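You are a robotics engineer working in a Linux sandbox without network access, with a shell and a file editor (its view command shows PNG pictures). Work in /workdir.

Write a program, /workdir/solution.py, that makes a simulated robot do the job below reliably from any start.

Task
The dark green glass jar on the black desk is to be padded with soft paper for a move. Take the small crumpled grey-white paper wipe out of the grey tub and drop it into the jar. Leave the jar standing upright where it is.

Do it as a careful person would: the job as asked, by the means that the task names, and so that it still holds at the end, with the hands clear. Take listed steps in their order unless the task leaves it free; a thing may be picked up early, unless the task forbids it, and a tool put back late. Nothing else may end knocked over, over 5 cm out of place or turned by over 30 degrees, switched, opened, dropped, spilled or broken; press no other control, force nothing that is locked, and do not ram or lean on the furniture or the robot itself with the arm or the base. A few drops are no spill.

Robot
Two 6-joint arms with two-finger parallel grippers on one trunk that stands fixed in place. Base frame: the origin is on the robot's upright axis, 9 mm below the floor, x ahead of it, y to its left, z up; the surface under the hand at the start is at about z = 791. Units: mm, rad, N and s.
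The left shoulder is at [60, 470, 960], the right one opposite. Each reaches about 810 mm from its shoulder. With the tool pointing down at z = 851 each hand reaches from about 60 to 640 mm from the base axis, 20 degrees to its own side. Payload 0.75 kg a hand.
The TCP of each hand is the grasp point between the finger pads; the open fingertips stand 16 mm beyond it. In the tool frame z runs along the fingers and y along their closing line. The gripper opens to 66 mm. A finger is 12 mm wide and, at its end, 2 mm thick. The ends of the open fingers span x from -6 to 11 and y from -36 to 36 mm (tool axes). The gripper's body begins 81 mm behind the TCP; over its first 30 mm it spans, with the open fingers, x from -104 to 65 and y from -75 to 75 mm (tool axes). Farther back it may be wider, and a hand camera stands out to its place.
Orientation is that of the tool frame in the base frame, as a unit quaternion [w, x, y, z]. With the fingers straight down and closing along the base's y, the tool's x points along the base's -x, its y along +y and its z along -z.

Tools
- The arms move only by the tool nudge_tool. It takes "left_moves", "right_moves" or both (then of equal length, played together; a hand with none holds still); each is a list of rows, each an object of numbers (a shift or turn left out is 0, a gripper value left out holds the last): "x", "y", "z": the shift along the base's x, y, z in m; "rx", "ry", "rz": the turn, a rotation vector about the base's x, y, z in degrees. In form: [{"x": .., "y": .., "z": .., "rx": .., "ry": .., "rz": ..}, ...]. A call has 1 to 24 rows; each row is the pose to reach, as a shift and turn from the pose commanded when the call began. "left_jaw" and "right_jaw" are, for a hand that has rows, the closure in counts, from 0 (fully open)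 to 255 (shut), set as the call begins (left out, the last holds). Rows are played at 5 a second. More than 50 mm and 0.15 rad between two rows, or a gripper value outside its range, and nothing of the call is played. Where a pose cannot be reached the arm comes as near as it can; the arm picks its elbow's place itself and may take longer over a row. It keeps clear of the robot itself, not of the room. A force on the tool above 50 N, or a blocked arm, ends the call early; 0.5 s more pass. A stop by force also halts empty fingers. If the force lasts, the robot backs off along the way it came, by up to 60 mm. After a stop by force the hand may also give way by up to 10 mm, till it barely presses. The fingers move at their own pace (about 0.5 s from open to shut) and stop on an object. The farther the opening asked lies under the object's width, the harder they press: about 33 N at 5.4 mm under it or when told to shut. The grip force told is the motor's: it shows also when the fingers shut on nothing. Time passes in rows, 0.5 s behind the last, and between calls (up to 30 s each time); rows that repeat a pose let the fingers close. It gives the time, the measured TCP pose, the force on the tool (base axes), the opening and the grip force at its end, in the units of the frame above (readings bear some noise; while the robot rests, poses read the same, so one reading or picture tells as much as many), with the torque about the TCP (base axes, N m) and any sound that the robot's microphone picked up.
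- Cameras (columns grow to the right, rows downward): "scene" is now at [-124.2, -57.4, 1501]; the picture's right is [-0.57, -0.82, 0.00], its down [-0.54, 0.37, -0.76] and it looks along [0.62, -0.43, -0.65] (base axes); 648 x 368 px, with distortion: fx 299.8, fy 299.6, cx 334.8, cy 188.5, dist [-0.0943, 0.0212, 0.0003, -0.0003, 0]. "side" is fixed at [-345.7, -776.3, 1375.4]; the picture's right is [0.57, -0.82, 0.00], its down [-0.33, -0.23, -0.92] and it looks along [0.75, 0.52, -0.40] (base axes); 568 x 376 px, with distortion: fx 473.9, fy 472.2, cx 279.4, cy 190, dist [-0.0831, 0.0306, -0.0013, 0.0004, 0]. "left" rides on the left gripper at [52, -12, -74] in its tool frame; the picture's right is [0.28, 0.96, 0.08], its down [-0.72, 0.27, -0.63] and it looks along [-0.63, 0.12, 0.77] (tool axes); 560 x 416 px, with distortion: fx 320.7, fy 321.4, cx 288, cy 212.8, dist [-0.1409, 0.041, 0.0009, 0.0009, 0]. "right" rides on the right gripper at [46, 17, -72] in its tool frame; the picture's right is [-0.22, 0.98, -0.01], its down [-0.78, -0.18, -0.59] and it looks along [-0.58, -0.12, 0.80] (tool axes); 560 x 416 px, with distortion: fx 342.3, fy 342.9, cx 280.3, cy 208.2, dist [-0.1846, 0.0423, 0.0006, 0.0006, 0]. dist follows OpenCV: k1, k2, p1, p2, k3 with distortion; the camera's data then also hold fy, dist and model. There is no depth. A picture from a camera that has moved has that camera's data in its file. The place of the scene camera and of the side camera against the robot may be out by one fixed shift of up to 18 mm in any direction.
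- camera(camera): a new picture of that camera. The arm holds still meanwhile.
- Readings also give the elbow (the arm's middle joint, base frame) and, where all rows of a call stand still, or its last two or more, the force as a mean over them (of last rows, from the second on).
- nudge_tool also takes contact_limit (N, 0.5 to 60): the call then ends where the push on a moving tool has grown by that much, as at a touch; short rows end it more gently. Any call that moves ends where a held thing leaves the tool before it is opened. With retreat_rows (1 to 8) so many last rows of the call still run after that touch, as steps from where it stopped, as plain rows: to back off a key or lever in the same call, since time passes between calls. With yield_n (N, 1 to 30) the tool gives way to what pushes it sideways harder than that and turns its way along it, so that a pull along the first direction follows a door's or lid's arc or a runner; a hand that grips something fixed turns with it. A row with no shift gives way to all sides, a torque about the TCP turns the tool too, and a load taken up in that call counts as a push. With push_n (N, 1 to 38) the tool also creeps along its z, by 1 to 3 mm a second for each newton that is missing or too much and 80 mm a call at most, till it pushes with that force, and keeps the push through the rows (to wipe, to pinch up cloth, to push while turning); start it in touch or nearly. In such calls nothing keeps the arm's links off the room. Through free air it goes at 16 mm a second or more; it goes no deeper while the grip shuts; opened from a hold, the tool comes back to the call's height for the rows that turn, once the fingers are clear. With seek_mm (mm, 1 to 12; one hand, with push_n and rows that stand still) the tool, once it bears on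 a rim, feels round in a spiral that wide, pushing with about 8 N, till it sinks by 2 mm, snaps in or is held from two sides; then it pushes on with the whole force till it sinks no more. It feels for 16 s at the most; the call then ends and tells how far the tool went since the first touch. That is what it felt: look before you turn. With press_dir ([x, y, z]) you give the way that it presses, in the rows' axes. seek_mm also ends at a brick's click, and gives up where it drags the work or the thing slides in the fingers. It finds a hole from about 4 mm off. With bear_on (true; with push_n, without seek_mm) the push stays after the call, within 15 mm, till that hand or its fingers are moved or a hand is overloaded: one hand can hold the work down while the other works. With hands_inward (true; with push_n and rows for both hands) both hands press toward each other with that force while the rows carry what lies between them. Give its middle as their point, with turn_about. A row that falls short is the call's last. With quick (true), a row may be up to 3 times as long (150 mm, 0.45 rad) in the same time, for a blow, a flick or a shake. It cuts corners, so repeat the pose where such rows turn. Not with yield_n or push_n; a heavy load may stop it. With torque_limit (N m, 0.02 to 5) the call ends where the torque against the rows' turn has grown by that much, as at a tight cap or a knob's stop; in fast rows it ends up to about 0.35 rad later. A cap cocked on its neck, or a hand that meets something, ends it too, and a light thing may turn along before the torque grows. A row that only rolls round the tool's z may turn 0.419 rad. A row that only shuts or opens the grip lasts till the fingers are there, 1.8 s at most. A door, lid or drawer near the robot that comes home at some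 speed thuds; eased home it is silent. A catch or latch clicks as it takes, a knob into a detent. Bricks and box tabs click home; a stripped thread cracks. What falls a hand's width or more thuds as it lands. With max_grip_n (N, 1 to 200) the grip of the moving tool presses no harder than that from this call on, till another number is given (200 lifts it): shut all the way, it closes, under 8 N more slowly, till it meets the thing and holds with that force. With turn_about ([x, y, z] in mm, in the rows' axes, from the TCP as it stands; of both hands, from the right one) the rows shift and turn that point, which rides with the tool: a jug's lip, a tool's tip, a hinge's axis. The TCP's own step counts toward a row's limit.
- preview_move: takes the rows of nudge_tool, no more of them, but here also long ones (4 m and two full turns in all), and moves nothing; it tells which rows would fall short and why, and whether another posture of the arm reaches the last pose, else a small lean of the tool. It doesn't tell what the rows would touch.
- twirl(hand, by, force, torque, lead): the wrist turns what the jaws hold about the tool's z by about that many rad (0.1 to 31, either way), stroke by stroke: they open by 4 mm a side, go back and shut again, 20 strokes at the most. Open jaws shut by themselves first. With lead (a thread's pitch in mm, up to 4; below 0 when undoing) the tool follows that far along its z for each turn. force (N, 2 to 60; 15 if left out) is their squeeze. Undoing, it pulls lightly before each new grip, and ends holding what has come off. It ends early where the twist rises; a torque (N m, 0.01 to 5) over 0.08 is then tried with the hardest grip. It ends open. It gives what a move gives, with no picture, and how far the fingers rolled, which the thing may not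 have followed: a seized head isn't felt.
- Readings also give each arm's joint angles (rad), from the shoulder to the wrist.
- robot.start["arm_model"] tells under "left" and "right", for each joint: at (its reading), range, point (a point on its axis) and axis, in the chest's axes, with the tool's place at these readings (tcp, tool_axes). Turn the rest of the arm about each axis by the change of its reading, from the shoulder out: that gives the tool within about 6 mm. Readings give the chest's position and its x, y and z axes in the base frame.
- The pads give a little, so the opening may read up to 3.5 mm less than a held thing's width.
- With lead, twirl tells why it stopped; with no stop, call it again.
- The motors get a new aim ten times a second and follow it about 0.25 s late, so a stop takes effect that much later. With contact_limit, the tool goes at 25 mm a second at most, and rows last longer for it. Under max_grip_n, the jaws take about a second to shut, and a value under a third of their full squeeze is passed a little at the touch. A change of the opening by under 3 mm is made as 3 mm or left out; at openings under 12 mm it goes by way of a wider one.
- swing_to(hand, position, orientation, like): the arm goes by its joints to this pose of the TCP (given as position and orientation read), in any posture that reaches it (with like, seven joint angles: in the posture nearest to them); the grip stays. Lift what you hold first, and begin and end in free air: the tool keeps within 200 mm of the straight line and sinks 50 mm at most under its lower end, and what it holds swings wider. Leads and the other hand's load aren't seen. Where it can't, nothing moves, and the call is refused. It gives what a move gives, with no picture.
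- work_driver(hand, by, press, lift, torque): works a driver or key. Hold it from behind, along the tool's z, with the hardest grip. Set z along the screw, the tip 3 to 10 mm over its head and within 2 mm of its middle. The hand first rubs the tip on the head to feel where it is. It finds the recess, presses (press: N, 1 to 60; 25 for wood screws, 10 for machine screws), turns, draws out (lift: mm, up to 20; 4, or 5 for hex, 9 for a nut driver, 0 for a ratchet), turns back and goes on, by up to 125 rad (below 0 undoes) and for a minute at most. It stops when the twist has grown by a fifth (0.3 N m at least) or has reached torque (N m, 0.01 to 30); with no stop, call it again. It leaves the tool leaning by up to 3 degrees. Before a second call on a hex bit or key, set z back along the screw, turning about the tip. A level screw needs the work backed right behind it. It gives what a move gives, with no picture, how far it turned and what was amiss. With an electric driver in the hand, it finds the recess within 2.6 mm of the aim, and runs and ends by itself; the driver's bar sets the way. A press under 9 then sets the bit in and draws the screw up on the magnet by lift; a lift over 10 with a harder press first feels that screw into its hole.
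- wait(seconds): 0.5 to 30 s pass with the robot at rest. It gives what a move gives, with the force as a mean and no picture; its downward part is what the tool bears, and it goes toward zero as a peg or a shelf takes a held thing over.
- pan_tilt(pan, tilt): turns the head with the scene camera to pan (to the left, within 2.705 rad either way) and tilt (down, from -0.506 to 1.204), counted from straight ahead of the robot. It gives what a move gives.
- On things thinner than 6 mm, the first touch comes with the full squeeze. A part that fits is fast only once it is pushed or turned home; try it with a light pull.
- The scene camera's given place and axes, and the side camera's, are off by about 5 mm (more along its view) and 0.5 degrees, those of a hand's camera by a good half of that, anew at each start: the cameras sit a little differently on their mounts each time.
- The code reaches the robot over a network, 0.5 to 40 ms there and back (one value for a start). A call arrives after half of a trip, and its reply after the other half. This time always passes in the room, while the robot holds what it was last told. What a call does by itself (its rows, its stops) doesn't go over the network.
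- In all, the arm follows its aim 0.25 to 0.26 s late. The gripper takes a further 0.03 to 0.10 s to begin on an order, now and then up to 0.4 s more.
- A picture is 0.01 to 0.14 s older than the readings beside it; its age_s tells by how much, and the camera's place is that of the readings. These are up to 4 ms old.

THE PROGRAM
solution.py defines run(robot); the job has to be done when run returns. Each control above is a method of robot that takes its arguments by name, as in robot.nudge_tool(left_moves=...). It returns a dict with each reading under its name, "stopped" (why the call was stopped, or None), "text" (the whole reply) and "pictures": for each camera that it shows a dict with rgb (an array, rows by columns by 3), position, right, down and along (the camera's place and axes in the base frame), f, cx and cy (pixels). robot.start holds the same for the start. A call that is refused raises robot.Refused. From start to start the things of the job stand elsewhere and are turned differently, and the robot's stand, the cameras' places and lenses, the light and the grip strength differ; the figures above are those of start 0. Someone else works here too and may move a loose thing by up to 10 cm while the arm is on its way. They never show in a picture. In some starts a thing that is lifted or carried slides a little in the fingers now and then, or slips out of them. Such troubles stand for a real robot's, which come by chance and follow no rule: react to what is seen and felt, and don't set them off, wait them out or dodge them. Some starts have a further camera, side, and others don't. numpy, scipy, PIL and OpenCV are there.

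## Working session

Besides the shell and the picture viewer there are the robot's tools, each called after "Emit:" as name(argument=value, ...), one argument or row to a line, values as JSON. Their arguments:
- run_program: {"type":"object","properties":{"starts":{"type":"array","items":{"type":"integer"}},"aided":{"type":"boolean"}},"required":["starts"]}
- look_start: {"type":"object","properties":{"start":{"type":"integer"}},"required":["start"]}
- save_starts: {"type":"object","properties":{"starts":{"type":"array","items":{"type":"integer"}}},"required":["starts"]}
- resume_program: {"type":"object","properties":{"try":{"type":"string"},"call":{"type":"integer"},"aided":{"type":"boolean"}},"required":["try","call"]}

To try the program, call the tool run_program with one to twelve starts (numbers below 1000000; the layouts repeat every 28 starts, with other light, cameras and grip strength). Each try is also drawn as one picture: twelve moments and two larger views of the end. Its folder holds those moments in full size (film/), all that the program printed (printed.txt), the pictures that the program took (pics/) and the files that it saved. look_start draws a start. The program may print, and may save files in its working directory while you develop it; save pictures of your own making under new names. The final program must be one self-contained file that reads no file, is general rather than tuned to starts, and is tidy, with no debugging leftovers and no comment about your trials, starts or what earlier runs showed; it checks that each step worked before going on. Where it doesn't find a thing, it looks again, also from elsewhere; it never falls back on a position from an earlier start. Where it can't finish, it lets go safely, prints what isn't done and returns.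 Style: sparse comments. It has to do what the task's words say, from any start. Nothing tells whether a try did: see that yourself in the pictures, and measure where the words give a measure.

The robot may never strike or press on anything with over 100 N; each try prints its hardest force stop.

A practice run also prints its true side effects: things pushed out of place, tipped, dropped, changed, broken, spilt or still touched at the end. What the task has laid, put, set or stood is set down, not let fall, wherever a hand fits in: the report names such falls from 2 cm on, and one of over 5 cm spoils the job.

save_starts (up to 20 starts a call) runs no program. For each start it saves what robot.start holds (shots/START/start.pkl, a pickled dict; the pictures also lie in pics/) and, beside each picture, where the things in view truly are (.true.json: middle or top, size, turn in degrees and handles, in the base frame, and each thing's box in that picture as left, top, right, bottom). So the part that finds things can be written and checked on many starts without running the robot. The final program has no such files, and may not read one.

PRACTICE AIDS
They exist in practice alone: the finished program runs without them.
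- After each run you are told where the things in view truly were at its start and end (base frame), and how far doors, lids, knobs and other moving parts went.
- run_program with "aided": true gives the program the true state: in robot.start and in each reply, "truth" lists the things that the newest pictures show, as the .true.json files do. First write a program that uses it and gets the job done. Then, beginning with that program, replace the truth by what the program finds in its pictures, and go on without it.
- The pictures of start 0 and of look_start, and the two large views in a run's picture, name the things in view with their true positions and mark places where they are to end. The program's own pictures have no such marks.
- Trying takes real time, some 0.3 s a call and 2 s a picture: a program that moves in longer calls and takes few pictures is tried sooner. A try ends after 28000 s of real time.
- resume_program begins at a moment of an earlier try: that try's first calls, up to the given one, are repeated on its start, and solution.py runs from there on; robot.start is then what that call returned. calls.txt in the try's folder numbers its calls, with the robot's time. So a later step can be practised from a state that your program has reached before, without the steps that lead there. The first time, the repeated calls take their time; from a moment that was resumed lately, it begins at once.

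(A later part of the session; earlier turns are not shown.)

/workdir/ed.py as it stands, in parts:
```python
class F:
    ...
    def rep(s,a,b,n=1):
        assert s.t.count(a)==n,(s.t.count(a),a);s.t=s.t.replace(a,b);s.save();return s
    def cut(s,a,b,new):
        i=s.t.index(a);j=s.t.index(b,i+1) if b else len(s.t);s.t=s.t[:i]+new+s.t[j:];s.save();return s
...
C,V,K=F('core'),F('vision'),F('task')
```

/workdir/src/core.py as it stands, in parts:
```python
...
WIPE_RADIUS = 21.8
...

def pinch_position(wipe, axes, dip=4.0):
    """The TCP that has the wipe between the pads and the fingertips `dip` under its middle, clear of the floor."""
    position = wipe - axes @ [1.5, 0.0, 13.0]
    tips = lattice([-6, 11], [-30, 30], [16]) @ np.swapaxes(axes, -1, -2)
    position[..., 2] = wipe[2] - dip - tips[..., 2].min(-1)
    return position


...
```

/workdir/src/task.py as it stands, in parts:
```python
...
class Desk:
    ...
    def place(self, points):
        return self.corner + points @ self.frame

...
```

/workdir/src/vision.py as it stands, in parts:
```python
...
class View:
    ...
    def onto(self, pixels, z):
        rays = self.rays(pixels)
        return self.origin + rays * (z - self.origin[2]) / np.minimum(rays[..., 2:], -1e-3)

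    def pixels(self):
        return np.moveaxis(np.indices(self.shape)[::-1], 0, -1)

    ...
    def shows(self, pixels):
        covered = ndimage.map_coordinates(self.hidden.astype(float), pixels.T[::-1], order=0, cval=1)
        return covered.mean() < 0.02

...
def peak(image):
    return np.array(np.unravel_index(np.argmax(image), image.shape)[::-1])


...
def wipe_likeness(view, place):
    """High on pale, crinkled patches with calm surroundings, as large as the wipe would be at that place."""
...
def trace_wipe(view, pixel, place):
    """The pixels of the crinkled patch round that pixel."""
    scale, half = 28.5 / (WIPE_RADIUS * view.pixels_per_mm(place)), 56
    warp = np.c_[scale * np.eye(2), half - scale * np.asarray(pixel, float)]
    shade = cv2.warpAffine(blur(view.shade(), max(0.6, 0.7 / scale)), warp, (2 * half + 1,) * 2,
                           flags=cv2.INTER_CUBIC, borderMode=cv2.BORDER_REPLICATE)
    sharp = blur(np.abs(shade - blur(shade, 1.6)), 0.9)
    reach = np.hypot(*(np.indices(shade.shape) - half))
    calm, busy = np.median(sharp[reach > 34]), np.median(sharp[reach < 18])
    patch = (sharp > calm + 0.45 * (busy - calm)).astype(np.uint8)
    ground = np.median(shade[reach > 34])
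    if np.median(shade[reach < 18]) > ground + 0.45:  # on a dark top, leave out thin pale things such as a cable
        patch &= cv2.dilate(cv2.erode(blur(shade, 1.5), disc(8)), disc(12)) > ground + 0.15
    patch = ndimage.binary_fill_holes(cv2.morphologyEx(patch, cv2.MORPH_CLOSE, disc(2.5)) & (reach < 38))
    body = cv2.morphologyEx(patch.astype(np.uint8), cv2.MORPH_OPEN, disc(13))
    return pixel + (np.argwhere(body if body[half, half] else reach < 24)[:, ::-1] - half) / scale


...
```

```bash
cd /workdir && cat -n src/task.py | head -420
```

```text
     1	
     2	
     3	# ---------------------------------------------------------------- the workplace
     4	
     5	class Overview:
     6	    """The head's picture of the desk, pieced together from where no arm was in the way."""
     7	
     8	    def __init__(self, robot, arms):
     9	        self.robot, self.arms = robot, arms
    10	        self.view = self.miss = None
    11	        self.shift = np.zeros(3)
    12	        self.head, self.screen = self.find_monitor()
    13	        self.bearing = heading_of(self.screen - self.head)
    14	        robot.pan_tilt(pan=float(self.bearing) + 0.1, tilt=0.72)
    15	
    16	    def find_monitor(self):
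    17	        view = View(self.robot.start["pictures"]["scene"])
    18	        for pan in (0.0, 0.9, -0.9, 1.8, -1.8, 0.0):
    19	            middle = find_screen_middle(view)
    20	            if middle is not None:
    21	                return view.origin, view.origin + 1050 * view.rays(middle)
    22	            self.robot.pan_tilt(pan=pan, tilt=0.6)
    23	            view = take_picture(self.robot, "scene")
    24	        raise Trouble("the desk is not in sight")
    25	
    26	    def passes(self, rays):
    27	        return np.min([arm.miss(self.view.origin, rays, arm.position, arm.axes) for arm in self.arms], axis=0)
    28	
    29	    def refresh(self):
    30	        old, self.view = self.view, take_picture(self.robot, "scene")
    31	        self.view.origin += self.shift
    32	        miss = np.minimum(self.passes(self.view.rays(self.view.pixels())), 30)
    33	        if old is not None:
    34	            shared, keep = np.minimum(miss, self.miss) > 0, self.miss > miss
    35	            gain = np.median((self.view.rgb[shared] + 1) / (old.rgb[shared] + 1), axis=0)
    36	            self.view.rgb[keep] = np.minimum(gain * old.rgb[keep], 255)
    37	            miss = np.maximum(miss, self.miss)
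    38	        self.miss = miss
    39	
    40	    def refresh_if_open(self, point):
    41	        is_open = self.passes(unit(point - self.view.origin)) > 30
    42	        if is_open:
    43	            self.refresh()
    44	        return is_open
    45	
    46	    def renew(self, blocks):
    47	        """Take the picture anew, drawing in the arms that hide parts of the desk."""
    48	        self.view = None
    49	        self.refresh()
    50	        aside, down, _ = np.radians(lattice(np.arange(-24, 49, 3), np.arange(20, 63, 3), [0])).T
    51	        rays = tool_axes(self.bearing + aside, np.pi / 2 - down)[:, :, 2]
    52	        unseen = self.passes(rays) < 15
    53	        in_front = [arm for arm in self.arms if level(heading_of(arm.position - self.head)) @ level(self.bearing) > 0.64]
    54	        for _ in range(2):
    55	            moved = False
    56	            for arm in in_front:
    57	                now = arm.miss(self.view.origin, rays, arm.position, arm.axes) < 15
    58	                stands = arm.stands(self.screen)
    59	                hides = np.array([arm.miss(self.view.origin, rays, *stand) < 15 for stand in stands])
    60	                best = np.argmin(hides @ (unseen + 0.1))
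    61	                if np.mean(unseen & now & ~hides[best]) > 0.015:
    62	                    arm.move(*stands[best], step=40.0, blocks=blocks)
    63	                    moved = True
    64	            if moved:
    65	                self.refresh()
    66	                unseen &= self.passes(rays) < 15
    67	
    68	    def anchor(self, wipe):
    69	        """Shift the head's camera sideways so that it sees the wipe where the hand has found it."""
    70	        view = self.view
    71	        offsets = wipe - view.onto(view.pixels(), wipe[2])
    72	        likeness = wipe_likeness(view, wipe) * (np.linalg.norm(offsets + self.shift, axis=-1) < 60)
    73	        if likeness.max() > 0.5:
    74	            column, row = peak(likeness)
    75	            self.shift += offsets[row, column]
    76	            view.origin += offsets[row, column]
    77	
    78	
    79	class Desk:
    80	    """Where things stand, as the overview shows it. Lengths in the desk's own frame grow with its scale."""
    81	
    82	    def __init__(self, view):
    83	        self.view = view
    84	        corners = find_screen_edge(view)
    85	        if corners is None:
    86	            raise Trouble("the desk is not in sight")
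    87	        self.scale = min(np.arange(0.8, 1.2, 0.002), key=lambda scale: abs(
    88	            apart(*view.onto(corners, FLOOR + scale * (DESK_HEIGHT + SCREEN_RISE))) - scale * SCREEN_WIDTH))
    89	        self.z = FLOOR + self.scale * DESK_HEIGHT
    90	        self.wipe_z = self.z + self.scale * WIPE_RISE
    91	        left, right = view.onto(corners, self.z + self.scale * SCREEN_RISE)
    92	        self.inward = heading_of(np.cross(left - right, UP))
    93	        self.corner = at_height(left, self.z)
    94	        self.frame = self.scale * np.array([level(self.inward), unit(left - right), UP])
    95	        self.jar_radius = self.scale * JAR_RADIUS
    96	        foot = self.find_vessel(jar_likeness(view), self.jar_radius)
    97	        if foot is None:
    98	            raise Trouble("the jar is not in sight")
    99	        self.jar_top = self.z + JAR_HEIGHT * self.jar_radius
   100	        self.mouth = at_height(foot, self.jar_top)
   101	        self.glass = self.find_vessel(glass_likeness(view), self.scale * GLASS_RADIUS)
   102	        self.tub, fit = find_tub(view, self.grid(6, margin=100), self.inward)
   103	        if fit < 0.75:
   104	            raise Trouble("the tub is not in sight")
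   105	        self.tub_middle = self.tub.mean(0)
   106	
   107	    def place(self, points):
   108	        return self.corner + points @ self.frame
   109	
   110	    def grid(self, step, margin=0):
   111	        return self.place(lattice(*(np.arange(low + margin, high - margin, step) for low, high in DESK_TOP), [0]))
   112	
   113	    def covers(self, points):
   114	        local = ((points - self.corner) @ np.linalg.inv(self.frame))[..., :2]
   115	        return np.all((local > DESK_TOP[:, 0]) & (local < DESK_TOP[:, 1]), axis=-1)
   116	
   117	    def find_vessel(self, likeness, radius):
   118	        foot, score = find_upright(self.view, likeness, self.grid(5), radius, JAR_HEIGHT * radius)
   119	        return foot if score > 0.4 else None
   120	
   121	    def wipe_spots(self, earlier=None):
   122	        """Likely places of the wipe, best first; what is new since the earlier picture counts more."""
   123	        view = self.view
   124	        places = view.onto(view.pixels(), self.wipe_z)
   125	        score = wipe_likeness(view, self.place(np.r_[DESK_TOP.mean(1), 0]))
   126	        if earlier is not None:
   127	            change = view.shade() - earlier.shade()
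   128	            change = blur(np.abs(blur(change, 1.0) - blur(change, 12.0)), 3.0)
   129	            score = score + 0.6 * ramp(change, 0.04, 0.2)
   130	        score = score * self.covers(places)
   131	        spots = []
   132	        while len(spots) < 3 and score.max() > 0.5:
   133	            column, row = peak(score)
   134	            spots.append(places[row, column])
   135	            score[np.linalg.norm(places - spots[-1], axis=-1) < 60] = 0
   136	        return spots
   137	
   138	    def blocks(self, with_jar=True):
   139	        found = [Block(self.place(np.r_[a, 0]), self.place(np.r_[b, 0]), self.scale * radius,
   140	                       self.z + self.scale * top, self.z + self.scale * bottom)
   141	                 for a, b, radius, top, bottom in FURNITURE]
   142	        found += [Block(corner, self.tub[i - 1], 2, corner[2]) for i, corner in enumerate(self.tub)]
   143	        if self.glass is not None:
   144	            radius = self.scale * GLASS_RADIUS
   145	            found.append(Block(self.glass, self.glass, radius, self.z + JAR_HEIGHT * radius + 5))
   146	        if with_jar:
   147	            found.append(Block(self.mouth, self.mouth, self.jar_radius, self.mouth[2]))
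   148	        return found
   149	
   150	
   151	class WipeTrack:
   152	    """The wipe as one hand's camera has seen it so far."""
   153	
   154	    def __init__(self, arm, guess, radius, squeezed):
   155	        self.arm, self.middle = arm, guess
   156	        self.expected = np.array([*guess, radius])
   157	        self.doubt = np.array([3.0, 2.5] if squeezed else [7.0, 1.0])  # of its height and its radius
   158	        self.sightings = []
   159	
   160	    def look(self, reach):
   161	        """Take in one more picture; tell whether it shows the wipe and agrees with the others."""
   162	        view = self.arm.look()
   163	        near = np.linalg.norm(view.onto(view.pixels(), self.middle[2]) - self.middle, axis=-1) < reach
   164	        likeness = wipe_likeness(view, self.middle) * (near & ~view.hidden)
   165	        if likeness.max() < 0.55:
   166	            return False
   167	        patch = trace_wipe(view, peak(likeness), self.middle)
   168	        if self.sightings and not view.shows(patch):
   169	            return True
   170	        rays = view.rays(patch)
   171	        ray = unit(rays.mean(0))
   172	        size = np.sqrt(2 * np.mean(np.sum((rays - ray) ** 2, 1)))
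   173	        self.sightings.append(Sighting(self.arm.position, view, ray, size))
   174	        self.middle, misfit = triangulate(self.sightings, self.expected, self.doubt)
   175	        return misfit < 4.5
   176	
   177	    def confirm(self, reach):
   178	        if not self.look(reach):
   179	            raise Trouble("the wipe is no longer where it was")
   180	
   181	
   182	# ---------------------------------------------------------------- the job
   183	
   184	class Job:
   185	    def __init__(self, robot):
   186	        readings = dict(robot.start)
   187	        self.robot = robot
   188	        self.arms = [Arm(robot, side, readings) for side in SIDES]
   189	        self.overview = self.desk = self.arm = None
   190	        self.first_view = self.left_at = self.rest_z = None
   191	        self.needs_relay = False
   192	
   193	    def attempt(self):
   194	        """One go at the job from wherever things are now; tell whether it is done."""
   195	        spots = self.survey()
   196	        carrier, helper = sorted(self.arms, key=lambda arm: apart(arm.shoulder, self.desk.mouth))
   197	        self.arm, idle = (helper, carrier) if self.needs_relay else (carrier, helper)
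   198	        self.stand_aside(idle, spots[0])
   199	        self.pick(self.search(spots))
   200	        if self.needs_relay:
   201	            self.needs_relay = False
   202	            self.open_in_tub(self.arms)
   203	            return False
   204	        self.drop()
   205	        return True
   206	
   207	    def survey(self):
   208	        """Look the desk over with the head; give the places where the hand should look for the wipe."""
   209	        self.overview = self.overview or Overview(self.robot, self.arms)
   210	        self.overview.renew(self.desk.blocks() if self.desk else ())
   211	        self.desk = Desk(self.overview.view)
   212	        spots = self.desk.wipe_spots(self.first_view)
   213	        self.first_view = self.first_view or self.overview.view
   214	        tub, jar = self.desk.tub_middle, self.desk.mouth
   215	        if self.left_at is None:
   216	            spots = [spot for spot in spots if apart(spot, tub) < 200][:1] + [tub, *spots]
   217	        else:
   218	            spots = [*spots[:1], self.left_at, tub, (tub + jar) / 2, jar, *spots[1:]]
   219	        return [at_height(spot, self.rest_z or self.desk.wipe_z) for spot in spots]
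   220	
   221	    def stand_aside(self, arm, wipe):
   222	        def room(position):
   223	            return min(apart(position, wipe), apart(position, self.desk.mouth))
   224	
   225	        stand = max(arm.stands(self.overview.screen), key=lambda stand: min(room(stand[0]), 460))
   226	        if room(arm.position) < min(room(stand[0]), 460) - 30:
   227	            arm.move(*stand, step=40.0, blocks=self.desk.blocks())
   228	
   229	    def search(self, spots):
   230	        self.arm.let_go()
   231	        for spot in spots:
   232	            track = self.inspect(spot)
   233	            if track is not None:
   234	                self.overview.anchor(at_height(track.middle, self.desk.wipe_z))
   235	                self.desk = Desk(self.overview.view)
   236	                return track
   237	        raise Trouble("the wipe is not in sight")
   238	
   239	    def inspect(self, spot):
   240	        """Look at a place from three sides; give the wipe's track if it lies there."""
   241	        arm, blocks = self.arm, self.desk.blocks()
   242	        track = WipeTrack(arm, spot, self.desk.scale * WIPE_RADIUS, squeezed=self.rest_z is not None)
   243	        outward = 40 if arm.side == "left" else -40
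   244	        refreshed = False
   245	        for height, aside, reach in ((210, 0, 170), (155, outward, 70), (130, -outward, 50)):
   246	            arm.move(*arm.pose_to_see(track.middle, height, aside, blocks), blocks=blocks)
   247	            if not track.look(reach):
   248	                return None
   249	            refreshed = refreshed or self.overview.refresh_if_open(track.middle)
   250	        return track if len(track.sightings) > 1 else None
   251	
   252	    def pick(self, track):
   253	        arm, blocks = self.arm, self.desk.blocks()
   254	        plan = plan_pinch(arm, track.middle, blocks)
   255	        if not plan.works:
   256	            raise OutOfReach(f"the {arm.side} hand cannot get at the wipe")
   257	        if plan.gap < FULL_GAP:
   258	            arm.set_gap(plan.gap)
   259	        arm.move(plan.position + 100 * way_out(plan.axes), plan.axes, blocks=blocks)
   260	        track.confirm(45)
   261	        hover = plan.position + 26 * way_out(plan.axes) + min(plan.clearance / 2, 8) * plan.axes[:, 0]
   262	        arm.move(hover, plan.axes, step=12.0)
   263	        track.confirm(35)
   264	        pinch = pinch_position(track.middle, arm.axes)
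   265	        aside = (pinch - arm.position) @ arm.axes[:, 1]
   266	        if abs(aside) > 6:
   267	            arm.move(arm.position + aside * arm.axes[:, 1], step=8.0)
   268	        arm.settle(pinch)
   269	        track.confirm(25)
   270	        arm.settle(pinch_position(track.middle, arm.axes), within=4.0)
   271	        self.left_at, self.rest_z = track.middle, self.rest_z or track.middle[2]
   272	        arm.set_gap(HOLD_GAP)
   273	        if (self.held_middle([arm.look()]) - HELD)[0] > 11:
   274	            arm.let_go(plan.gap)
   275	            raise Trouble("the fingers have caught only the wipe's edge")
   276	        arm.loaded = True
   277	        arm.check_hold()
   278	        arm.rise(self.desk.jar_top + 60)
   279	
   280	    def held_middle(self, views):
   281	        """The pinched wipe's middle in the tool frame, from pictures of which the last is just taken."""
   282	        arm = self.arm
   283	        outward = unit(np.cross([0, 1, 0], HELD - arm.camera))
   284	        edge, score = find_held_edge(views, arm.position + arm.axes @ HELD, arm.axes @ outward, arm.axes[:, 1])
   285	        return HELD + (score > 0.45) * np.clip(edge - self.desk.scale * WIPE_RADIUS, -6, 15) * outward
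   286	
   287	    def open_in_tub(self, arms):
   288	        """Lay what the fingers may hold where all of these arms can get at it."""
   289	        arm, desk, blocks = self.arm, self.desk, self.desk.blocks()
   290	        shares = np.linspace(0.2, 0.8, 7)
   291	        sides = np.array([desk.tub[1] - desk.tub[0], desk.tub[3] - desk.tub[0], UP])
   292	        spots = at_height(desk.tub[0], self.rest_z) + lattice(shares, shares, [0]) @ sides
   293	        spot = min(spots, key=lambda spot: sum(plan_pinch(one, spot, blocks).cost for one in arms))
   294	        plan = plan_pinch(arm, spot + 6 * UP, blocks)
   295	        if not plan.works:
   296	            raise Trouble("there is no room to lay the wipe down")
   297	        arm.move(plan.position + 110 * way_out(plan.axes), plan.axes, blocks=blocks)
   298	        arm.move(plan.position + 28 * way_out(plan.axes), step=15.0)
   299	        if arm.loaded:
   300	            self.left_at = spot
   301	            arm.settle(plan.position)
   302	        arm.let_go(HALF_GAP)
   303	        arm.rise(desk.jar_top + 60)
   304	
   305	    def drop(self):
   306	        arm, desk = self.arm, self.desk
   307	        try:
   308	            self.go_over_jar()
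   309	            self.left_at = desk.mouth
   310	        except Slipped:
   311	            if apart(arm.position, desk.mouth) > apart(arm.position, desk.tub_middle):
   312	                raise
   313	            # So near the jar it may have fallen in, or it may still hang loosely in the fingers.
   314	            self.left_at = arm.position
   315	            arm.rise(desk.jar_top + 70)
   316	            self.go_over_jar()
   317	        over = arm.position
   318	        arm.let_go(HALF_GAP)
   319	        arm.let_go()
   320	        inside = self.sees_wipe_in_jar()
   321	        arm.move(before(over, desk.inward, 10, 30), step=10.0)
   322	        inside = inside or self.sees_wipe_in_jar()
   323	        arm.move(before(over, desk.inward, 130, 70), step=20.0)
   324	        if not inside:
   325	            raise Trouble("the wipe is not seen in the jar")
   326	
   327	    def go_over_jar(self):
   328	        arm, desk = self.arm, self.desk
   329	        for _ in range(4):
   330	            planned = desk.mouth
   331	            plan = plan_release(arm, planned, desk.inward, desk.blocks(with_jar=False))
   332	            if not plan.works:
   333	                raise Trouble("the hand cannot get over the jar")
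   334	            height = (plan.position + plan.axes @ HELD - planned)[2]
   335	            arm.move(before(plan.position, desk.inward), plan.axes, blocks=desk.blocks())
   336	            views = self.look_for_jar(plan)
   337	            if apart(planned, desk.mouth) < 40 and self.centre_over_jar(self.held_middle(views[-2:]), height):
   338	                return
   339	            arm.rise(desk.jar_top + 70)
   340	        raise Trouble("the jar does not stay in sight")
   341	
   342	    def past_wipe(self, view):
   343	        view = copy(view)
   344	        view.hide(self.arm.position + self.arm.axes @ HELD + WIPE_RADIUS * ring(16) @ view.axes)
   345	        return view
   346	
   347	    def sight_jar(self, view, reach):
   348	        """Take the jar's place from the hand's picture if enough of it shows; give how well it fits."""
   349	        desk = self.desk
   350	        guess = at_height(desk.mouth, desk.jar_top)
   351	        mouth, fit, shown = fit_jar(self.past_wipe(view), guess, desk.jar_radius, reach)
   352	        if fit > 0.45 and fit * shown > 0.12:
   353	            desk.mouth = mouth
   354	        return fit, shown
   355	
   356	    def look_for_jar(self, plan):
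   357	        """Look where the jar should stand, then round that place; give the pictures taken."""
   358	        arm, desk = self.arm, self.desk
   359	        span = np.arange(-150, 151, 15)
   360	        lookouts = plan.position + lattice(span, span, [55])
   361	        axes = np.tile(plan.axes, (len(lookouts), 1, 1))
   362	        barred = np.maximum(35 - arm.clearance(lookouts, axes, arm.gap, desk.blocks()), 0) / 20
   363	        barred += 10 * (arm.reserve(lookouts, axes) < 0)
   364	        views = [arm.look()]
   365	        for guess in desk.mouth + np.vstack([np.zeros(3), 80 * ring(5)]):
   366	            view, steps = self.past_wipe(views[-1]), lookouts - arm.position
   367	            outlines, _ = jar_outline(view, guess - steps, 1.25 * desk.jar_radius)
   368	            shown = np.isfinite(view.sample(view.shade(), outlines)).mean(1)
   369	            arm.move(lookouts[np.argmax(shown - barred - np.linalg.norm(steps, axis=1) / 1000)], step=20.0)
   370	            views.append(arm.look())
   371	            fit, shown = self.sight_jar(views[-1], 135)
   372	            if fit > 0.45 and fit * shown > 0.2:
   373	                return views
   374	        raise Trouble("the jar is not in sight")
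   375	
   376	    def centre_over_jar(self, held, height):
   377	        arm, desk = self.arm, self.desk
   378	
   379	        def goal():
   380	            return desk.mouth + height * UP - arm.axes @ held
   381	
   382	        for back, up in ((35, 35), (15, 15), (0, 0), (0, 0), (0, 0)):
   383	            arm.move(before(goal(), desk.inward, back, up), step=8.0 + back / 5)
   384	            fit, _ = self.sight_jar(arm.look(), 20 + back)
   385	            if fit < 0.25:
   386	                return False
   387	            if np.linalg.norm((goal() - arm.position) * [1, 1, 0.5]) < 3.5:
   388	                return True
   389	        return apart(goal(), arm.position) < 8
   390	
   391	    def sees_wipe_in_jar(self):
   392	        return lies_in_jar(self.arm.look(), self.desk.mouth, self.desk.jar_radius) > 0.66
   393	
   394	    def recover(self, trouble):
   395	        """Get the hand free and empty."""
   396	        arm = self.arm
   397	        if isinstance(trouble, OutOfReach):
   398	            self.needs_relay = not self.needs_relay
   399	        if isinstance(trouble, Slipped):
   400	            self.left_at = arm.position
   401	        if arm is not None:
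   402	            arm.rise(self.desk.jar_top + 60)
   403	            if arm.shut:
   404	                self.open_in_tub([arm])
   405	
   406	
   407	def run(robot):
   408	    job, trouble = Job(robot), None
   409	    for _ in range(ATTEMPTS):
   410	        try:
   411	            if trouble is not None:
   412	                job.recover(trouble)
   413	            trouble = None
   414	            if job.attempt():
   415	                print("The wipe is in the jar.")
   416	                return
   417	        except (Trouble, robot.Refused) as error:
   418	            trouble = error
   419	    print(f"Not done: the wipe has not been put into the jar ({trouble}).")
```

```bash
cd /workdir && cat -n src/task.py | tail -n +421; cat build.py; cat src/devtail.py 2>/dev/null; cat opt_slip.py; ls; ls src
```

```text
import sys,ast,builtins,inspect
s=''.join(open(f'/workdir/src/{n}.py').read() for n in('core','vision','task'))
g={'__name__':'__main__'};exec(compile(s,'solution.py','exec'),g);t=ast.parse(s);N=list(ast.walk(t));np=g['np']
defs={n.name for n in N if isinstance(n,(ast.FunctionDef,ast.ClassDef))}
st={n.attr for n in N if isinstance(n,ast.Attribute) and isinstance(n.ctx,ast.Store)}|{n.target.id for n in N if isinstance(n,ast.AnnAssign)}
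ld={n.attr for n in N if isinstance(n,ast.Attribute) and isinstance(n.ctx,ast.Load)}
lib=set().union(*map(dir,(np,np.ndarray,np.linalg,np.minimum,g['cv2'],g['ndimage'],g['Rotation'],list,dict,str)))|{'start','nudge_tool','pan_tilt','Refused','x','fun','wait'}
names={n.id for n in N if isinstance(n,ast.Name) and isinstance(n.ctx,ast.Load)}
bad=ld-defs-st-lib
import symtable
def walk(T):
    for y in T.get_symbols():
        if y.is_global() and y.get_name() not in g and not hasattr(builtins,y.get_name()):bad.add(y.get_name())
    for c in T.get_children():walk(c)
walk(symtable.symtable(s,'s','exec'))
sig={}
for n in N:
    if isinstance(n,ast.ClassDef):
        for m in n.body:
            if isinstance(m,ast.FunctionDef) and m.name=='__init__':sig.setdefault(n.name,[]).append(m.args)
    if isinstance(n,ast.FunctionDef):sig.setdefault(n.name,[]).append(n.args)
for n in N:
    if isinstance(n,ast.Call) and not any(isinstance(a,ast.Starred) for a in n.args):
        f=getattr(n.func,'attr',getattr(n.func,'id',''));k=len(n.args)+len(n.keywords)
        if f in sig and f!='mean' and not any((m:=len([x for x in a.args if x.arg!='self']))>=k>=m-len(a.defaults) or a.vararg for a in sig[f]):bad.add((f,n.lineno))
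un=(defs|st|{k for k in g if k.isupper()})-ld-names-{'run','__init__'}
if un:print('unused',un)
lg=[i+1 for i,l in enumerate(s.splitlines()) if len(l)>120]
if lg:print('long',lg)
assert not bad,bad
if len(sys.argv)>1:s+=open('/workdir/devtail.py').read().replace('@OPT@',repr(open(sys.argv[2]).read() if len(sys.argv)>2 else ''))
exec(compile(s,'solution.py','exec'),{'__name__':'__main__'});open('/workdir/solution.py','w').write(s);print('built',s.count('\n'))

old_play=Arm.play
def play(a,ps,ax):
    b=G['b'];J=tw('pen jar');f=sys._getframe(3).f_code.co_name
    if a.loaded and not G.get('slipped') and f=='go_over_jar':
        G['slipped']=1;rs=np.random.RandomState(int(b.start['pictures']['scene']['rgb'].sum())%100000);n=int(len(ps)*rs.uniform(.45,1))
        old_play(a,ps[:n],ax[:n]);a.set_gap(40);a.set_gap(HOLD_GAP);P('INJECT at',a.position,loud=1);a.check_hold();return False
    return old_play(a,ps,ax)
Arm.play=play
ATTEMPTS=3
__pycache__
a1.py
a2.py
aided1.py
an1.py
an2.py
an3.py
an4.py
an5.py
brief.py
build.py
dev.py
devtail.py
ed.py
fr.py
lm.py
lm2.py
logwrap.py
lp.py
mkaided.py
mkset.py
mock.py
mont.py
opt_slip.py
opt_touch.py
pc2.py
pics
plancheck.py
room.py
room2.py
runs
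set.pkl
shots
sight.pkl
sm.py
solution.py
src
src_bak1
src_old
start0
t1.py
t2.py
t3.py
t4.py
t5.py
t6.py
t7.py
tab.py
v1.py
v10.py
v11.py
v12.py
v13.py
v14.py
v15.py
v2.py
v3.py
v3b.py
v4.py
v5.py
v6.py
v7.py
v8.py
v9.py
core.py
core_old.py
task.py
vision.py
```

```bash
cd /workdir && cat devtail.py; echo ------; cat mock.py; echo -----; cat brief.py; echo -----; cat ed.py; echo -----; cat dev.py; echo ----; cat lp.py; echo ----; cat v15.py; echo; cat mkset.py; ls runs | tail -30
```

```text
import pickle,sys,traceback,time
OPT=@OPT@
class Log:
    def __init__(s,r):
        s.r=r;s.start=r.start;s.Refused=r.Refused;s.log=[('start',{},r.start)];s.T={};s.note(r.start);s.t=0
    def note(s,o):
        t=o.get('truth') or []
        if isinstance(t,dict):t=t.get('things',[])
        for x in t:
            n=x['name']
            if n in s.T and n!='book' and apart(x['centre'],s.T[n]['centre'])>4 and not (n=='crumpled wipe' and G.get('picked')):P('MOVED',n,s.T[n]['centre'],x['centre'],loud=1)
            s.T[n]=x
    def __getattr__(s,n):
        def f(**k):
            fr=sys._getframe(1);tag=''
            while fr and not tag:
                if isinstance(fr.f_locals.get('self'),Job):tag=fr.f_code.co_name
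                fr=fr.f_back
            if max(k.get('left_jaw',0),k.get('right_jaw',0))>150:G['picked']=1
            if 'hook' in G:G['hook'](n,tag,k)
            o=getattr(s.r,n)(**k);s.t=o.get('time',s.t);s.note(o);s.log.append((n+':'+tag,k,dict(o,T=dict(s.T))))
            if o.get('stopped'):P('STOP',tag,o['stopped'][:90],loud='left the tool' not in o['stopped'])
            if 'heard' in o['text']:P('heard',tag,o.get('heard'))
            return o
        return f
G={}
def P(*a,loud=0):
    print('%.0f'%G['b'].t if 'b' in G else 0,*a,file=G['F'])
    if loud and not (G.get('quiet') and a[0]=='MOVED'):print('%.0f'%G['b'].t,*a)
def spy(owner,name,show,fail=None):
    f=owner[name] if isinstance(owner,dict) else getattr(owner,name)
    def g(*a,**k):
        try:r=f(*a,**k)
        except Exception as e:
            if fail:fail(e)
            raise
        show(r,*a,**k);return r
    if isinstance(owner,dict):owner[name]=g
    else:setattr(owner,name,g)
def tw(n='crumpled wipe'):
    t=G['b'].T.get(n)
    if not t:return np.zeros(3)
    return np.array(t['centre'][:2]+[t['foot_top_z'][1]]) if n=='pen jar' else np.array(t['centre'])
def dump(job,*a):
    d=job.desk;v=d.view;im=np.ascontiguousarray((255*(v.rgb[...,::-1]/255.)**.7).astype(np.uint8));I=lambda p:v.project(p).round().astype(np.int32)
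    for b in d.blocks():cv2.polylines(im,[I(np.array([at_height(b.a,max(b.bottom,d.z)),at_height(b.a,b.top),at_height(b.b,b.top),at_height(b.b,max(b.bottom,d.z))]))],False,(0,0,255))
    cv2.polylines(im,[I(d.place(lattice(DESK_TOP[0],DESK_TOP[1],[0])[[0,1,3,2]]))],True,(0,255,255))
    G['n']=G.get('n',0)+1;cv2.imwrite('desk%d.png'%G['n'],im)
    P('desk z %.0f sc %.3f in %.1f'%(d.z,d.scale,np.degrees(d.inward)),'jar',d.mouth-tw('pen jar'),'shift',job.overview.shift,'glass',d.glass)
spy(Arm,'move',lambda r,a,p,*x,**k:P('  mv',a.side[0],p,'err',a.position-p,'F%.0f'%np.linalg.norm(a.readings[a.side+'_contact_force']),'g',a.gap,a.readings[a.side+'_grip_force'],'REACH'*('reach' in a.readings['text'])))
spy(Arm,'set_gap',lambda r,a,g:P('grip',g,a.gap,a.readings[a.side+'_grip_force']))
spy(globals(),'triangulate',lambda r,*a:G.update(m=r[1]))
spy(globals(),'find_held_edge',lambda r,*a:P('edge %.1f q %.2f'%r))
spy(WipeTrack,'look',lambda r,t,*a:P('look',r,len(t.sightings),t.middle-tw(),'m%.1f'%G.pop('m',-1),'tool',(t.middle-t.arm.position)@t.arm.axes))
spy(Job,'survey',lambda r,j,*a:dump(j));spy(Job,'search',lambda r,j,*a:dump(j))
spy(Job,'survey',lambda r,j:P('spots',[(s-tw()).round().tolist() for s in r]))
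spy(Job,'attempt',lambda r,j:P('attempt',r,loud=not r),lambda e:P('TROUBLE',repr(e)[:150],loud=1))
spy(Job,'centre_over_jar',lambda r,j,*a:P('centred',r,tw()-tw('pen jar')))
spy(globals(),'find_tub',lambda r,*a:P('tub %.2f'%r[1]))
spy(globals(),'find_upright',lambda r,*a:P('upright %.2f'%r[1]))
spy(globals(),'fit_jar',lambda r,*a:P('jar',r[0]-tw('pen jar'),'%.2f %.2f'%r[1:]))
spy(globals(),'lies_in_jar',lambda r,*a:P('inside %.2f'%r))
ang=lambda p:(Rotation.from_matrix(p.axes).as_euler('ZYZ',degrees=True)*[1,-1,1]+[0,180,0]).round()
spy(globals(),'plan_release',lambda r,*a:P('release',ang(r),'clr %.0f'%r.clearance))
spy(globals(),'plan_pinch',lambda r,*a:sys._getframe(2).f_code.co_name[0]!='<' and P('pinch',ang(r),r.gap,'clr %.0f'%r.clearance))
real_run=run
def run(robot):
    np.set_printoptions(suppress=True,precision=1);G.clear();G['F']=open('out.txt','w');G['b']=b=Log(robot)
    try:
        exec(OPT,globals());real_run(b)
    except Exception:print(traceback.format_exc()[-900:])
    finally:P('end cpu %.0f'%time.process_time());pickle.dump(b.log,open('log.pkl','wb'));G['F'].close()
------
# offline smoke test: ideal arm, nearest logged picture
exec(open('dev.py').read())
class Mock:
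    Refused=KeyError
    def __init__(s,run):
        s.L=pickle.load(open(f'runs/{run}/log.pkl','rb'));s.start=s.L[0][2];s.rd={k:v for k,v in s.start.items() if k!='pictures'};s.pics=[];rd=dict(s.start);s.n=0
        for n,k,o in s.L:
            if n.startswith('camera'):s.pics.append((k['camera'],dict(rd),o))
            else:rd.update(o)
    def pan_tilt(s,**k):return s.rd
    def nudge_tool(s,**k):
        for h in SIDES:
            if h+'_moves' in k:
                assert len(k[h+'_moves'])<=24;r=k[h+'_moves'][-1];g=lambda *a:np.array([r.get(x,0) for x in a]);w,x,y,z=s.rd[h+'_orientation']
                s.rd[h+'_position']=s.rd[h+'_position']+1000*g(*'xyz');s.rd[h+'_orientation']=np.roll((Rotation.from_rotvec(g('rx','ry','rz'),degrees=True)*Rotation.from_quat([x,y,z,w])).as_quat(),1)
                if h+'_jaw' in k:s.rd[h+'_opening']=66*(1-k[h+'_jaw']/255);s.rd[h+'_grip_force']=2*(k[h+'_jaw']>150)
        return dict(s.rd,stopped=None)
    def camera(s,camera):
        c=[p for p in s.pics if p[0]==camera];H=SIDES if camera=='scene' else [camera]
        return min(c,key=lambda p:sum(np.linalg.norm(np.subtract(p[1][h+'_position'],s.rd[h+'_position']))+3*abs(p[1][h+'_opening']-s.rd[h+'_opening']) for h in H))[2]
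oa=Job.recover
def rec(j,t):print('trouble',repr(t));oa(j,t)
Job.recover=rec;ATTEMPTS=3
run(Mock(sys.argv[1]))
-----
import sys,glob,re
for f in sorted(glob.glob(f'runs/{sys.argv[1]}*/out.txt'),key=lambda f:int(f.split('start')[1].split('/')[0])):
    o=[];last='';J=[]
    for l in open(f):
        l=re.sub(r'\s+',' ',l).replace('[ ','[');w=l.split(' ')
        if w[1]=='look':last=l[l.index('['):].split(' tool')[0];o+=['LOOKFAIL']*(w[2]=='False')
        if w[1]=='pinch':o.append('pinch'+l.split('pinch')[1].strip().replace(' 66.0',''))
        if w[1]=='grip' and float(w[2])<20:o.append(f'{last} g{w[2]}:{w[3]}/{w[4]}');last=''
        if w[1]=='edge':o.append(f'e{w[2]}/{w[4]}')
        if w[1]=='release':o.append('rel'+l.split('release')[1].strip())
        if w[1]=='jar':J.append('%.0f'%(10*float(w[-2])*float(w[-3])))
        if w[1]=='centred':o.append('jar'+','.join(J)+' '+w[2][0]+l[l.index('['):].strip());J=[]
        if w[1]=='inside':o.append('in'+w[2])
        if w[1] in('TROUBLE','INJECT'):o.append('\n     '+l.strip()[:70])
    print(f.split('start')[1].split('/')[0],*o)
-----
class F:
    def __init__(s,n):s.p=f'/workdir/src/{n}.py';s.t=open(s.p).read()
    def rep(s,a,b,n=1):
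        assert s.t.count(a)==n,(s.t.count(a),a);s.t=s.t.replace(a,b);s.save();return s
    def cut(s,a,b,new):
        i=s.t.index(a);j=s.t.index(b,i+1) if b else len(s.t);s.t=s.t[:i]+new+s.t[j:];s.save();return s
    def save(s):open(s.p,'w').write(s.t)
C,V,K=F('core'),F('vision'),F('task')
-----
exec(open('src/core.py').read());exec(open('src/vision.py').read());exec(open('src/task.py').read())
import pickle,glob,sys,time
from room2 import desk,TT,YAW,truth
from mont import mont
np.set_printoptions(suppress=True,precision=1,linewidth=200)
def shots(R=range(40)):
    for s in R:
        d=pickle.load(open(f'shots/{s}/start.pkl','rb'));yield s,'start','scene',d['pictures']['scene'],{**TT(s%28),**truth(s)},d
def logged(pat,tags=None,cam=None):
    for f in sorted(glob.glob(f'runs/{pat}/log.pkl')):
        s=int(f.split('start')[1].split('/')[0]);L=pickle.load(open(f,'rb'));T=dict(TT(s%28));rd=dict(L[0][2])
        for n,k,o in L:
            t=o.get('truth') or []
            if isinstance(t,dict):t=t['things']
            for x in t:T[x['name']]=x
            if not n.startswith('camera'):
                rd.update({a:b for a,b in o.items() if a!='pictures' or n=='start'});continue
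            c=k['camera'];tag=n.split(':')[1]
            if (tags is None or tag in tags) and (cam is None or (c=='scene')==(cam=='scene')):yield s,tag,c,o['pictures'][c],dict(T),dict(rd)
def bgr(v,g=.7):return np.ascontiguousarray((255*(np.clip(v.rgb,0,255)[...,::-1]/255.)**g).astype(np.uint8))
def label(a,t):cv2.putText(a,str(t),(5,22),0,.7,(0,255,255),2);return a
pt=lambda p:tuple(int(round(x)) for x in p)
class Rb:pass
def armof(rd,side):
    r=Rb();r.start=rd;return Arm(r,side,rd)
class Replay:
    Refused=KeyError
    def __init__(s,run):s.L=pickle.load(open(f'runs/{run}/log.pkl','rb'));s.start=s.L[0][2];s.i=0
    def __getattr__(s,n):
        def f(**k):
            s.i+=1;assert s.L[s.i][0].startswith(n),(s.i,n,s.L[s.i][0]);return s.L[s.i][2]
        return f
def composite(run):
    r=Replay(run);j=Job(r);o=Overview(r,j.arms)
    while r.i+1<len(r.L) and r.L[r.i+1][0].endswith('survey'):
        if r.L[r.i+1][0].startswith('camera'):
            if r.L[r.i][0].startswith('camera'):break
            o.refresh()
        else:j.arms[0].readings.update(r.nudge_tool())
    return o,r.L[r.i][2]['T']
----
import sys,pickle,cv2,numpy as np
from mont import mont
# usage: lp.py ncols width run:tags[:slice] ...
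ims=[]
for spec in sys.argv[3:]:
    d,tags,*sl=spec.split(':');L=pickle.load(open(f'runs/{d}/log.pkl','rb'));t=0;cur=[]
    for i,(n,k,o) in enumerate(L):
        t=o.get('time',t)
        if n.startswith('camera') and any((n.split(':')[1]+'/'+k['camera']).startswith(x) or x==k['camera'] for x in tags.split(',')):
            p=o['pictures'][k['camera']];a=np.ascontiguousarray((255*(p['rgb'][...,::-1]/255.)**.75).astype(np.uint8))
            cv2.putText(a,'%s #%d t%.0f %s'%(d.split('start')[1],i,t,n.split(':')[1][:8]),(5,405 if a.shape[0]>400 else 25),0,.9,(0,255,255),2);cur.append(a)
    ims+=cur[slice(*[int(x) if x else None for x in sl])] if sl else cur
n=int(sys.argv[1]);w=int(sys.argv[2]);mont(ims,n,'pics/m.png',w,int(w*.72))
----
exec(open('dev.py').read())
S=pickle.load(open('set.pkl','rb'));F=[];sz=[]
for x in S:
    v=View(x['p']);W=x['W']
    for side in(-1,1):v.hide(x['pos']+finger_points(x['gap'],side,[16,-10,-35,-50])@x['axes'].T)
    c=v.project(W);r=WIPE_RADIUS*v.pixels_per_mm(W);vis=v.shows(c+r*1.1*ring(12)[:,:2]);P=W if vis else v.onto(v.centre-[0,70],W[2])
    G=v.onto(v.pixels(),W[2]);d=np.linalg.norm(G-W,axis=-1);L=wipe_likeness(v,P)*~v.hidden;far=L*(d>50)*(np.linalg.norm(G-P,axis=-1)<170)
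    def tr(px):
        Q=v.onto(px,W[2]);pa=trace_wipe(v,px,Q);ry=v.rays(pa);m=unit(ry.mean(0));return pa,np.sqrt(2*np.mean(np.sum((ry-m)**2,1)))*np.linalg.norm(Q-v.origin)/WIPE_RADIUS/x['sc'],Q
    if vis:pa,s,_=tr(peak(L*(d<30)));sz.append((x['out'],s,len(pa)==1789))
    if x['tag']=='inspect' and far.max()>.4:
        pa,s,Q=tr(peak(far));k=42/WIPE_RADIUS/v.pixels_per_mm(Q);im=cv2.warpAffine(bgr(v),np.c_[k*np.eye(2),90-k*pa.mean(0)],(180,180),flags=2);cv2.polylines(im,[cv2.convexHull((k*(pa-pa.mean(0))+90).astype(np.int32))],True,(0,0,255));F.append((far.max(),label(im,'%.2f s%.2f%s'%(far.max(),s,'F'*(len(pa)==1789)))))
sz=np.array(sz)
for o in(0,1):a=sz[sz[:,0]==o];print(o,len(a),np.round(100*np.percentile(a[:,1],[0,5,50,95,100])),'fallback',a[:,2].sum())
F.sort(key=lambda a:-a[0]);mont([a[1] for a in F[:20]],10,'pics/m.png',170,170)

exec(open('dev.py').read())
import itertools
S=[]
for f in sorted(glob.glob('runs/01[2-9]*/log.pkl')+glob.glob('runs/02*/log.pkl')):
    run=f.split('/')[1]
    if run.startswith('013') and run!='013_start0':continue
    for s,tag,c,p,T,rd in logged(run,['inspect','pick'],'hand'):
        if 'truth' not in rd:break
        a=armof(rd,c)
        if a.gap<40:continue
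        W=np.array(T['crumpled wipe']['centre']);W0=np.array(TT(s%28)['crumpled wipe']['centre']);sc=(T['pen jar']['foot_top_z'][0]-9)/750
        S.append(dict(run=run,tag=tag,p=p,W=W,out=apart(W,W0)>140,sc=sc,pos=a.position,axes=a.axes,gap=a.gap))
pickle.dump(S,open('set.pkl','wb'));print(len(S),sum(x['out'] for x in S))
013_start23
013_start26
013_start27
013_start4
013_start7
014_start0
014_start1
014_start10
014_start18
014_start25
014_start3
014_start5
014_start8
015_start0
015_start1
015_start10
015_start18
015_start25
015_start8
016_start20
016_start23
016_start3
016_start5
016_start6
016_start9
017_start11
017_start12
017_start14
017_start20
017_start21
```

View /workdir/start0/pics/000_scene.png

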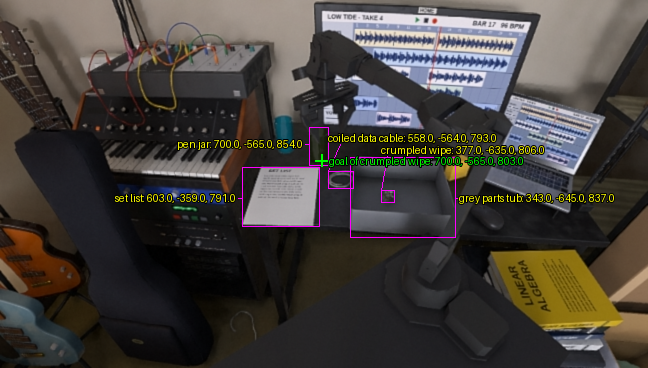

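```bash
cd /workdir && cp -r src src_bak2 && cat > e1.py <<'EOF'
from ed import *
C.rep("def pinch_position(wipe, axes, dip=4.0):","def pinch_position(wipe, axes, dip=1.5):")
V.rep('''"""The pixels of the crinkled patch round that pixel."""''','''"""The pixels of the crinkled patch round that pixel, if it has the bulk of a wipe."""''')
V.rep("    return pixel + (np.argwhere(body if body[half, half] else reach < 24)[:, ::-1] - half) / scale\n",
      "    return pixel + (np.argwhere(body)[:, ::-1] - half) / scale if body[half, half] else None\n\n\n"
'''def find_wipe(view, place, reach, least):
    """The pixels of the likeliest wipe within `reach` of the place."""
    places = view.onto(view.pixels(), place[2])
    likeness = wipe_likeness(view, place) * ((np.linalg.norm(places - place, axis=-1) < reach) & ~view.hidden)
    while likeness.max() > least:
        column, row = pixel = peak(likeness)
        patch = trace_wipe(view, pixel, places[row, column])
        if patch is not None:
            return patch
        likeness[np.linalg.norm(places - places[row, column], axis=-1) < 2 * WIPE_RADIUS] = 0
    return None
''')
K.cut("        near = np.linalg.norm(view.onto(view.pixels(), self.middle[2])","        if self.sightings and not view.shows(patch):",
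'''        patch = find_wipe(view, self.middle, reach, least=0.35 if self.sightings else 0.53)
        if patch is None:
            return False
''')
K.rep("[3.0, 2.5] if squeezed","[3.0, 1.5] if squeezed")
EOF
python e1.py && sed -n 1,200p runs/017_start11/out.txt | cut -c1-170 | grep -v "  mv" | head -120
```

```text
7 upright 1.00
7 upright 1.00
7 tub 0.94
7 desk z 689 sc 0.906 in -1.8 jar [28.5 19.  -3.6] shift [0. 0. 0.] glass [697.9 251.1 688.5]
7 spots [[18.0, 7.0, -4.0], [3.0, -17.0, -4.0], [18.0, 7.0, -4.0], [219.0, -140.0, -4.0]]
14 look True 1 [ 3.4 -3.9 -2.6] m0.4 tool [-94.3   1.  206.9]
15 look True 2 [ 6.  -9.   0.4] m0.7 tool [-76.8 -29.9 158.1]
17 look True 3 [-1.4 -0.1 -4.7] m1.8 tool [-45.1  48.5 139.6]
17 upright 1.00
17 upright 1.00
17 tub 0.91
17 desk z 690 sc 0.908 in -1.8 jar [10.3 11.5 -1.8] shift [-16.1  -7.1   0. ] glass [679.7 244.  690. ]
17 pinch [-56.  28.   0.] 66.0 clr 22
22 look True 4 [ 9.3  1.1 -1.8] m1.6 tool [  6.6   8.8 105.3]
24 look True 5 [ 5.6  2.4 -0.3] m1.2 tool [ 4.5  7.1 42.7]
26 look True 6 [4.4 2.1 1.4] m1.1 tool [ 3.  -0.8 15. ]
27 STOP pick stopped in row 1 (left hand): the held thing left the tool; the commanded pose is now the 
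27 grip 11.0 14.7 1.9
27 edge 18.0 q 0.76
32 release [ -2.  36. 180.] clr 35
36 grip 40 39.7 0.1
37 grip 11.0 10.6 0.1
37 INJECT at [442.6  46.3 874.9]
39 grip 5.0 5.4 0.1
39 TROUBLE Slipped('the wipe is not in the fingers')
39 pinch [-57.  12.   0.] 66.0 clr 22
46 grip 48.0 48.3 0.1
52 upright 1.00
52 upright 1.00
52 tub 0.93
52 desk z 690 sc 0.908 in -1.8 jar [14.8 11.4 -1.8] shift [-16.1  -7.1   0. ] glass [679.7 244.  690. ]
52 spots [[-5.0, 9.0, 2.0], [28.0, -86.0, 2.0], [-2.0, -235.0, 2.0], [113.0, -127.0, 2.0], [229.0, -19.0, 2.0], [-1.0, -218.0, 2.0], [213.0, -356.0, 2.0]]
58 grip 66.0 65.9 0.0
61 look True 1 [ 3.5 -2.6  2.4] m0.1 tool [-105.9   11.5  219.7]
62 look True 2 [17.4 -9.1  2.2] m0.9 tool [-83.1 -23.9 158.1]
64 look True 3 [-2.  -3.2  0.8] m2.2 tool [-37.6  41.  131.2]
64 upright 1.00
64 upright 1.00
64 tub 0.93
64 desk z 689 sc 0.906 in -1.8 jar [12.4 12.  -3.6] shift [-16.1  -7.1   0. ] glass [681.8 244.1 688.5]
64 pinch [-44.  10.   0.] 66.0 clr 26
69 look True 4 [4.9 0.8 0.6] m1.8 tool [  9.2   8.8 113. ]
71 look False 4 [4.9 0.8 0.6] m-1.0 tool [-3.9  8.2 39.1]
71 TROUBLE Trouble('the wipe is no longer where it was')
76 upright 1.00
76 upright 1.00
76 tub 0.93
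76 desk z 690 sc 0.908 in -1.8 jar [10.3 11.5 -1.8] shift [-16.1  -7.1   0. ] glass [679.8 244.  690. ]
76 spots [[-5.0, 6.0, 2.0], [28.0, -86.0, 2.0], [-2.0, -235.0, 2.0], [111.0, -127.0, 2.0], [224.0, -18.0, 2.0], [-1.0, -218.0, 2.0]]
83 look True 1 [ 3.2 -1.6  2.4] m0.1 tool [-104.9    9.3  219.7]
85 look True 2 [17.2 -4.5  2.1] m0.8 tool [-81.8 -19.6 156.2]
86 look True 3 [-0.2 -2.   0.8] m1.9 tool [-38.4  38.9 129.6]
86 upright 1.00
86 upright 1.00
86 tub 0.93
86 desk z 689 sc 0.906 in -1.8 jar [12.4 12.  -3.6] shift [-16.1  -7.1   0. ] glass [681.8 244.1 688.5]
86 pinch [-44.  10.   0.] 66.0 clr 27
91 look True 4 [ 5.8 -0.6  0.7] m1.7 tool [  7.    5.1 111.2]
93 look True 5 [4.4 3.9 1.1] m1.7 tool [-3.2  6.1 35.8]
96 look False 5 [4.4 3.9 1.1] m-1.0 tool [ 3.  -0.8 12.9]
96 TROUBLE Trouble('the wipe is no longer where it was')
96 end cpu 28
```

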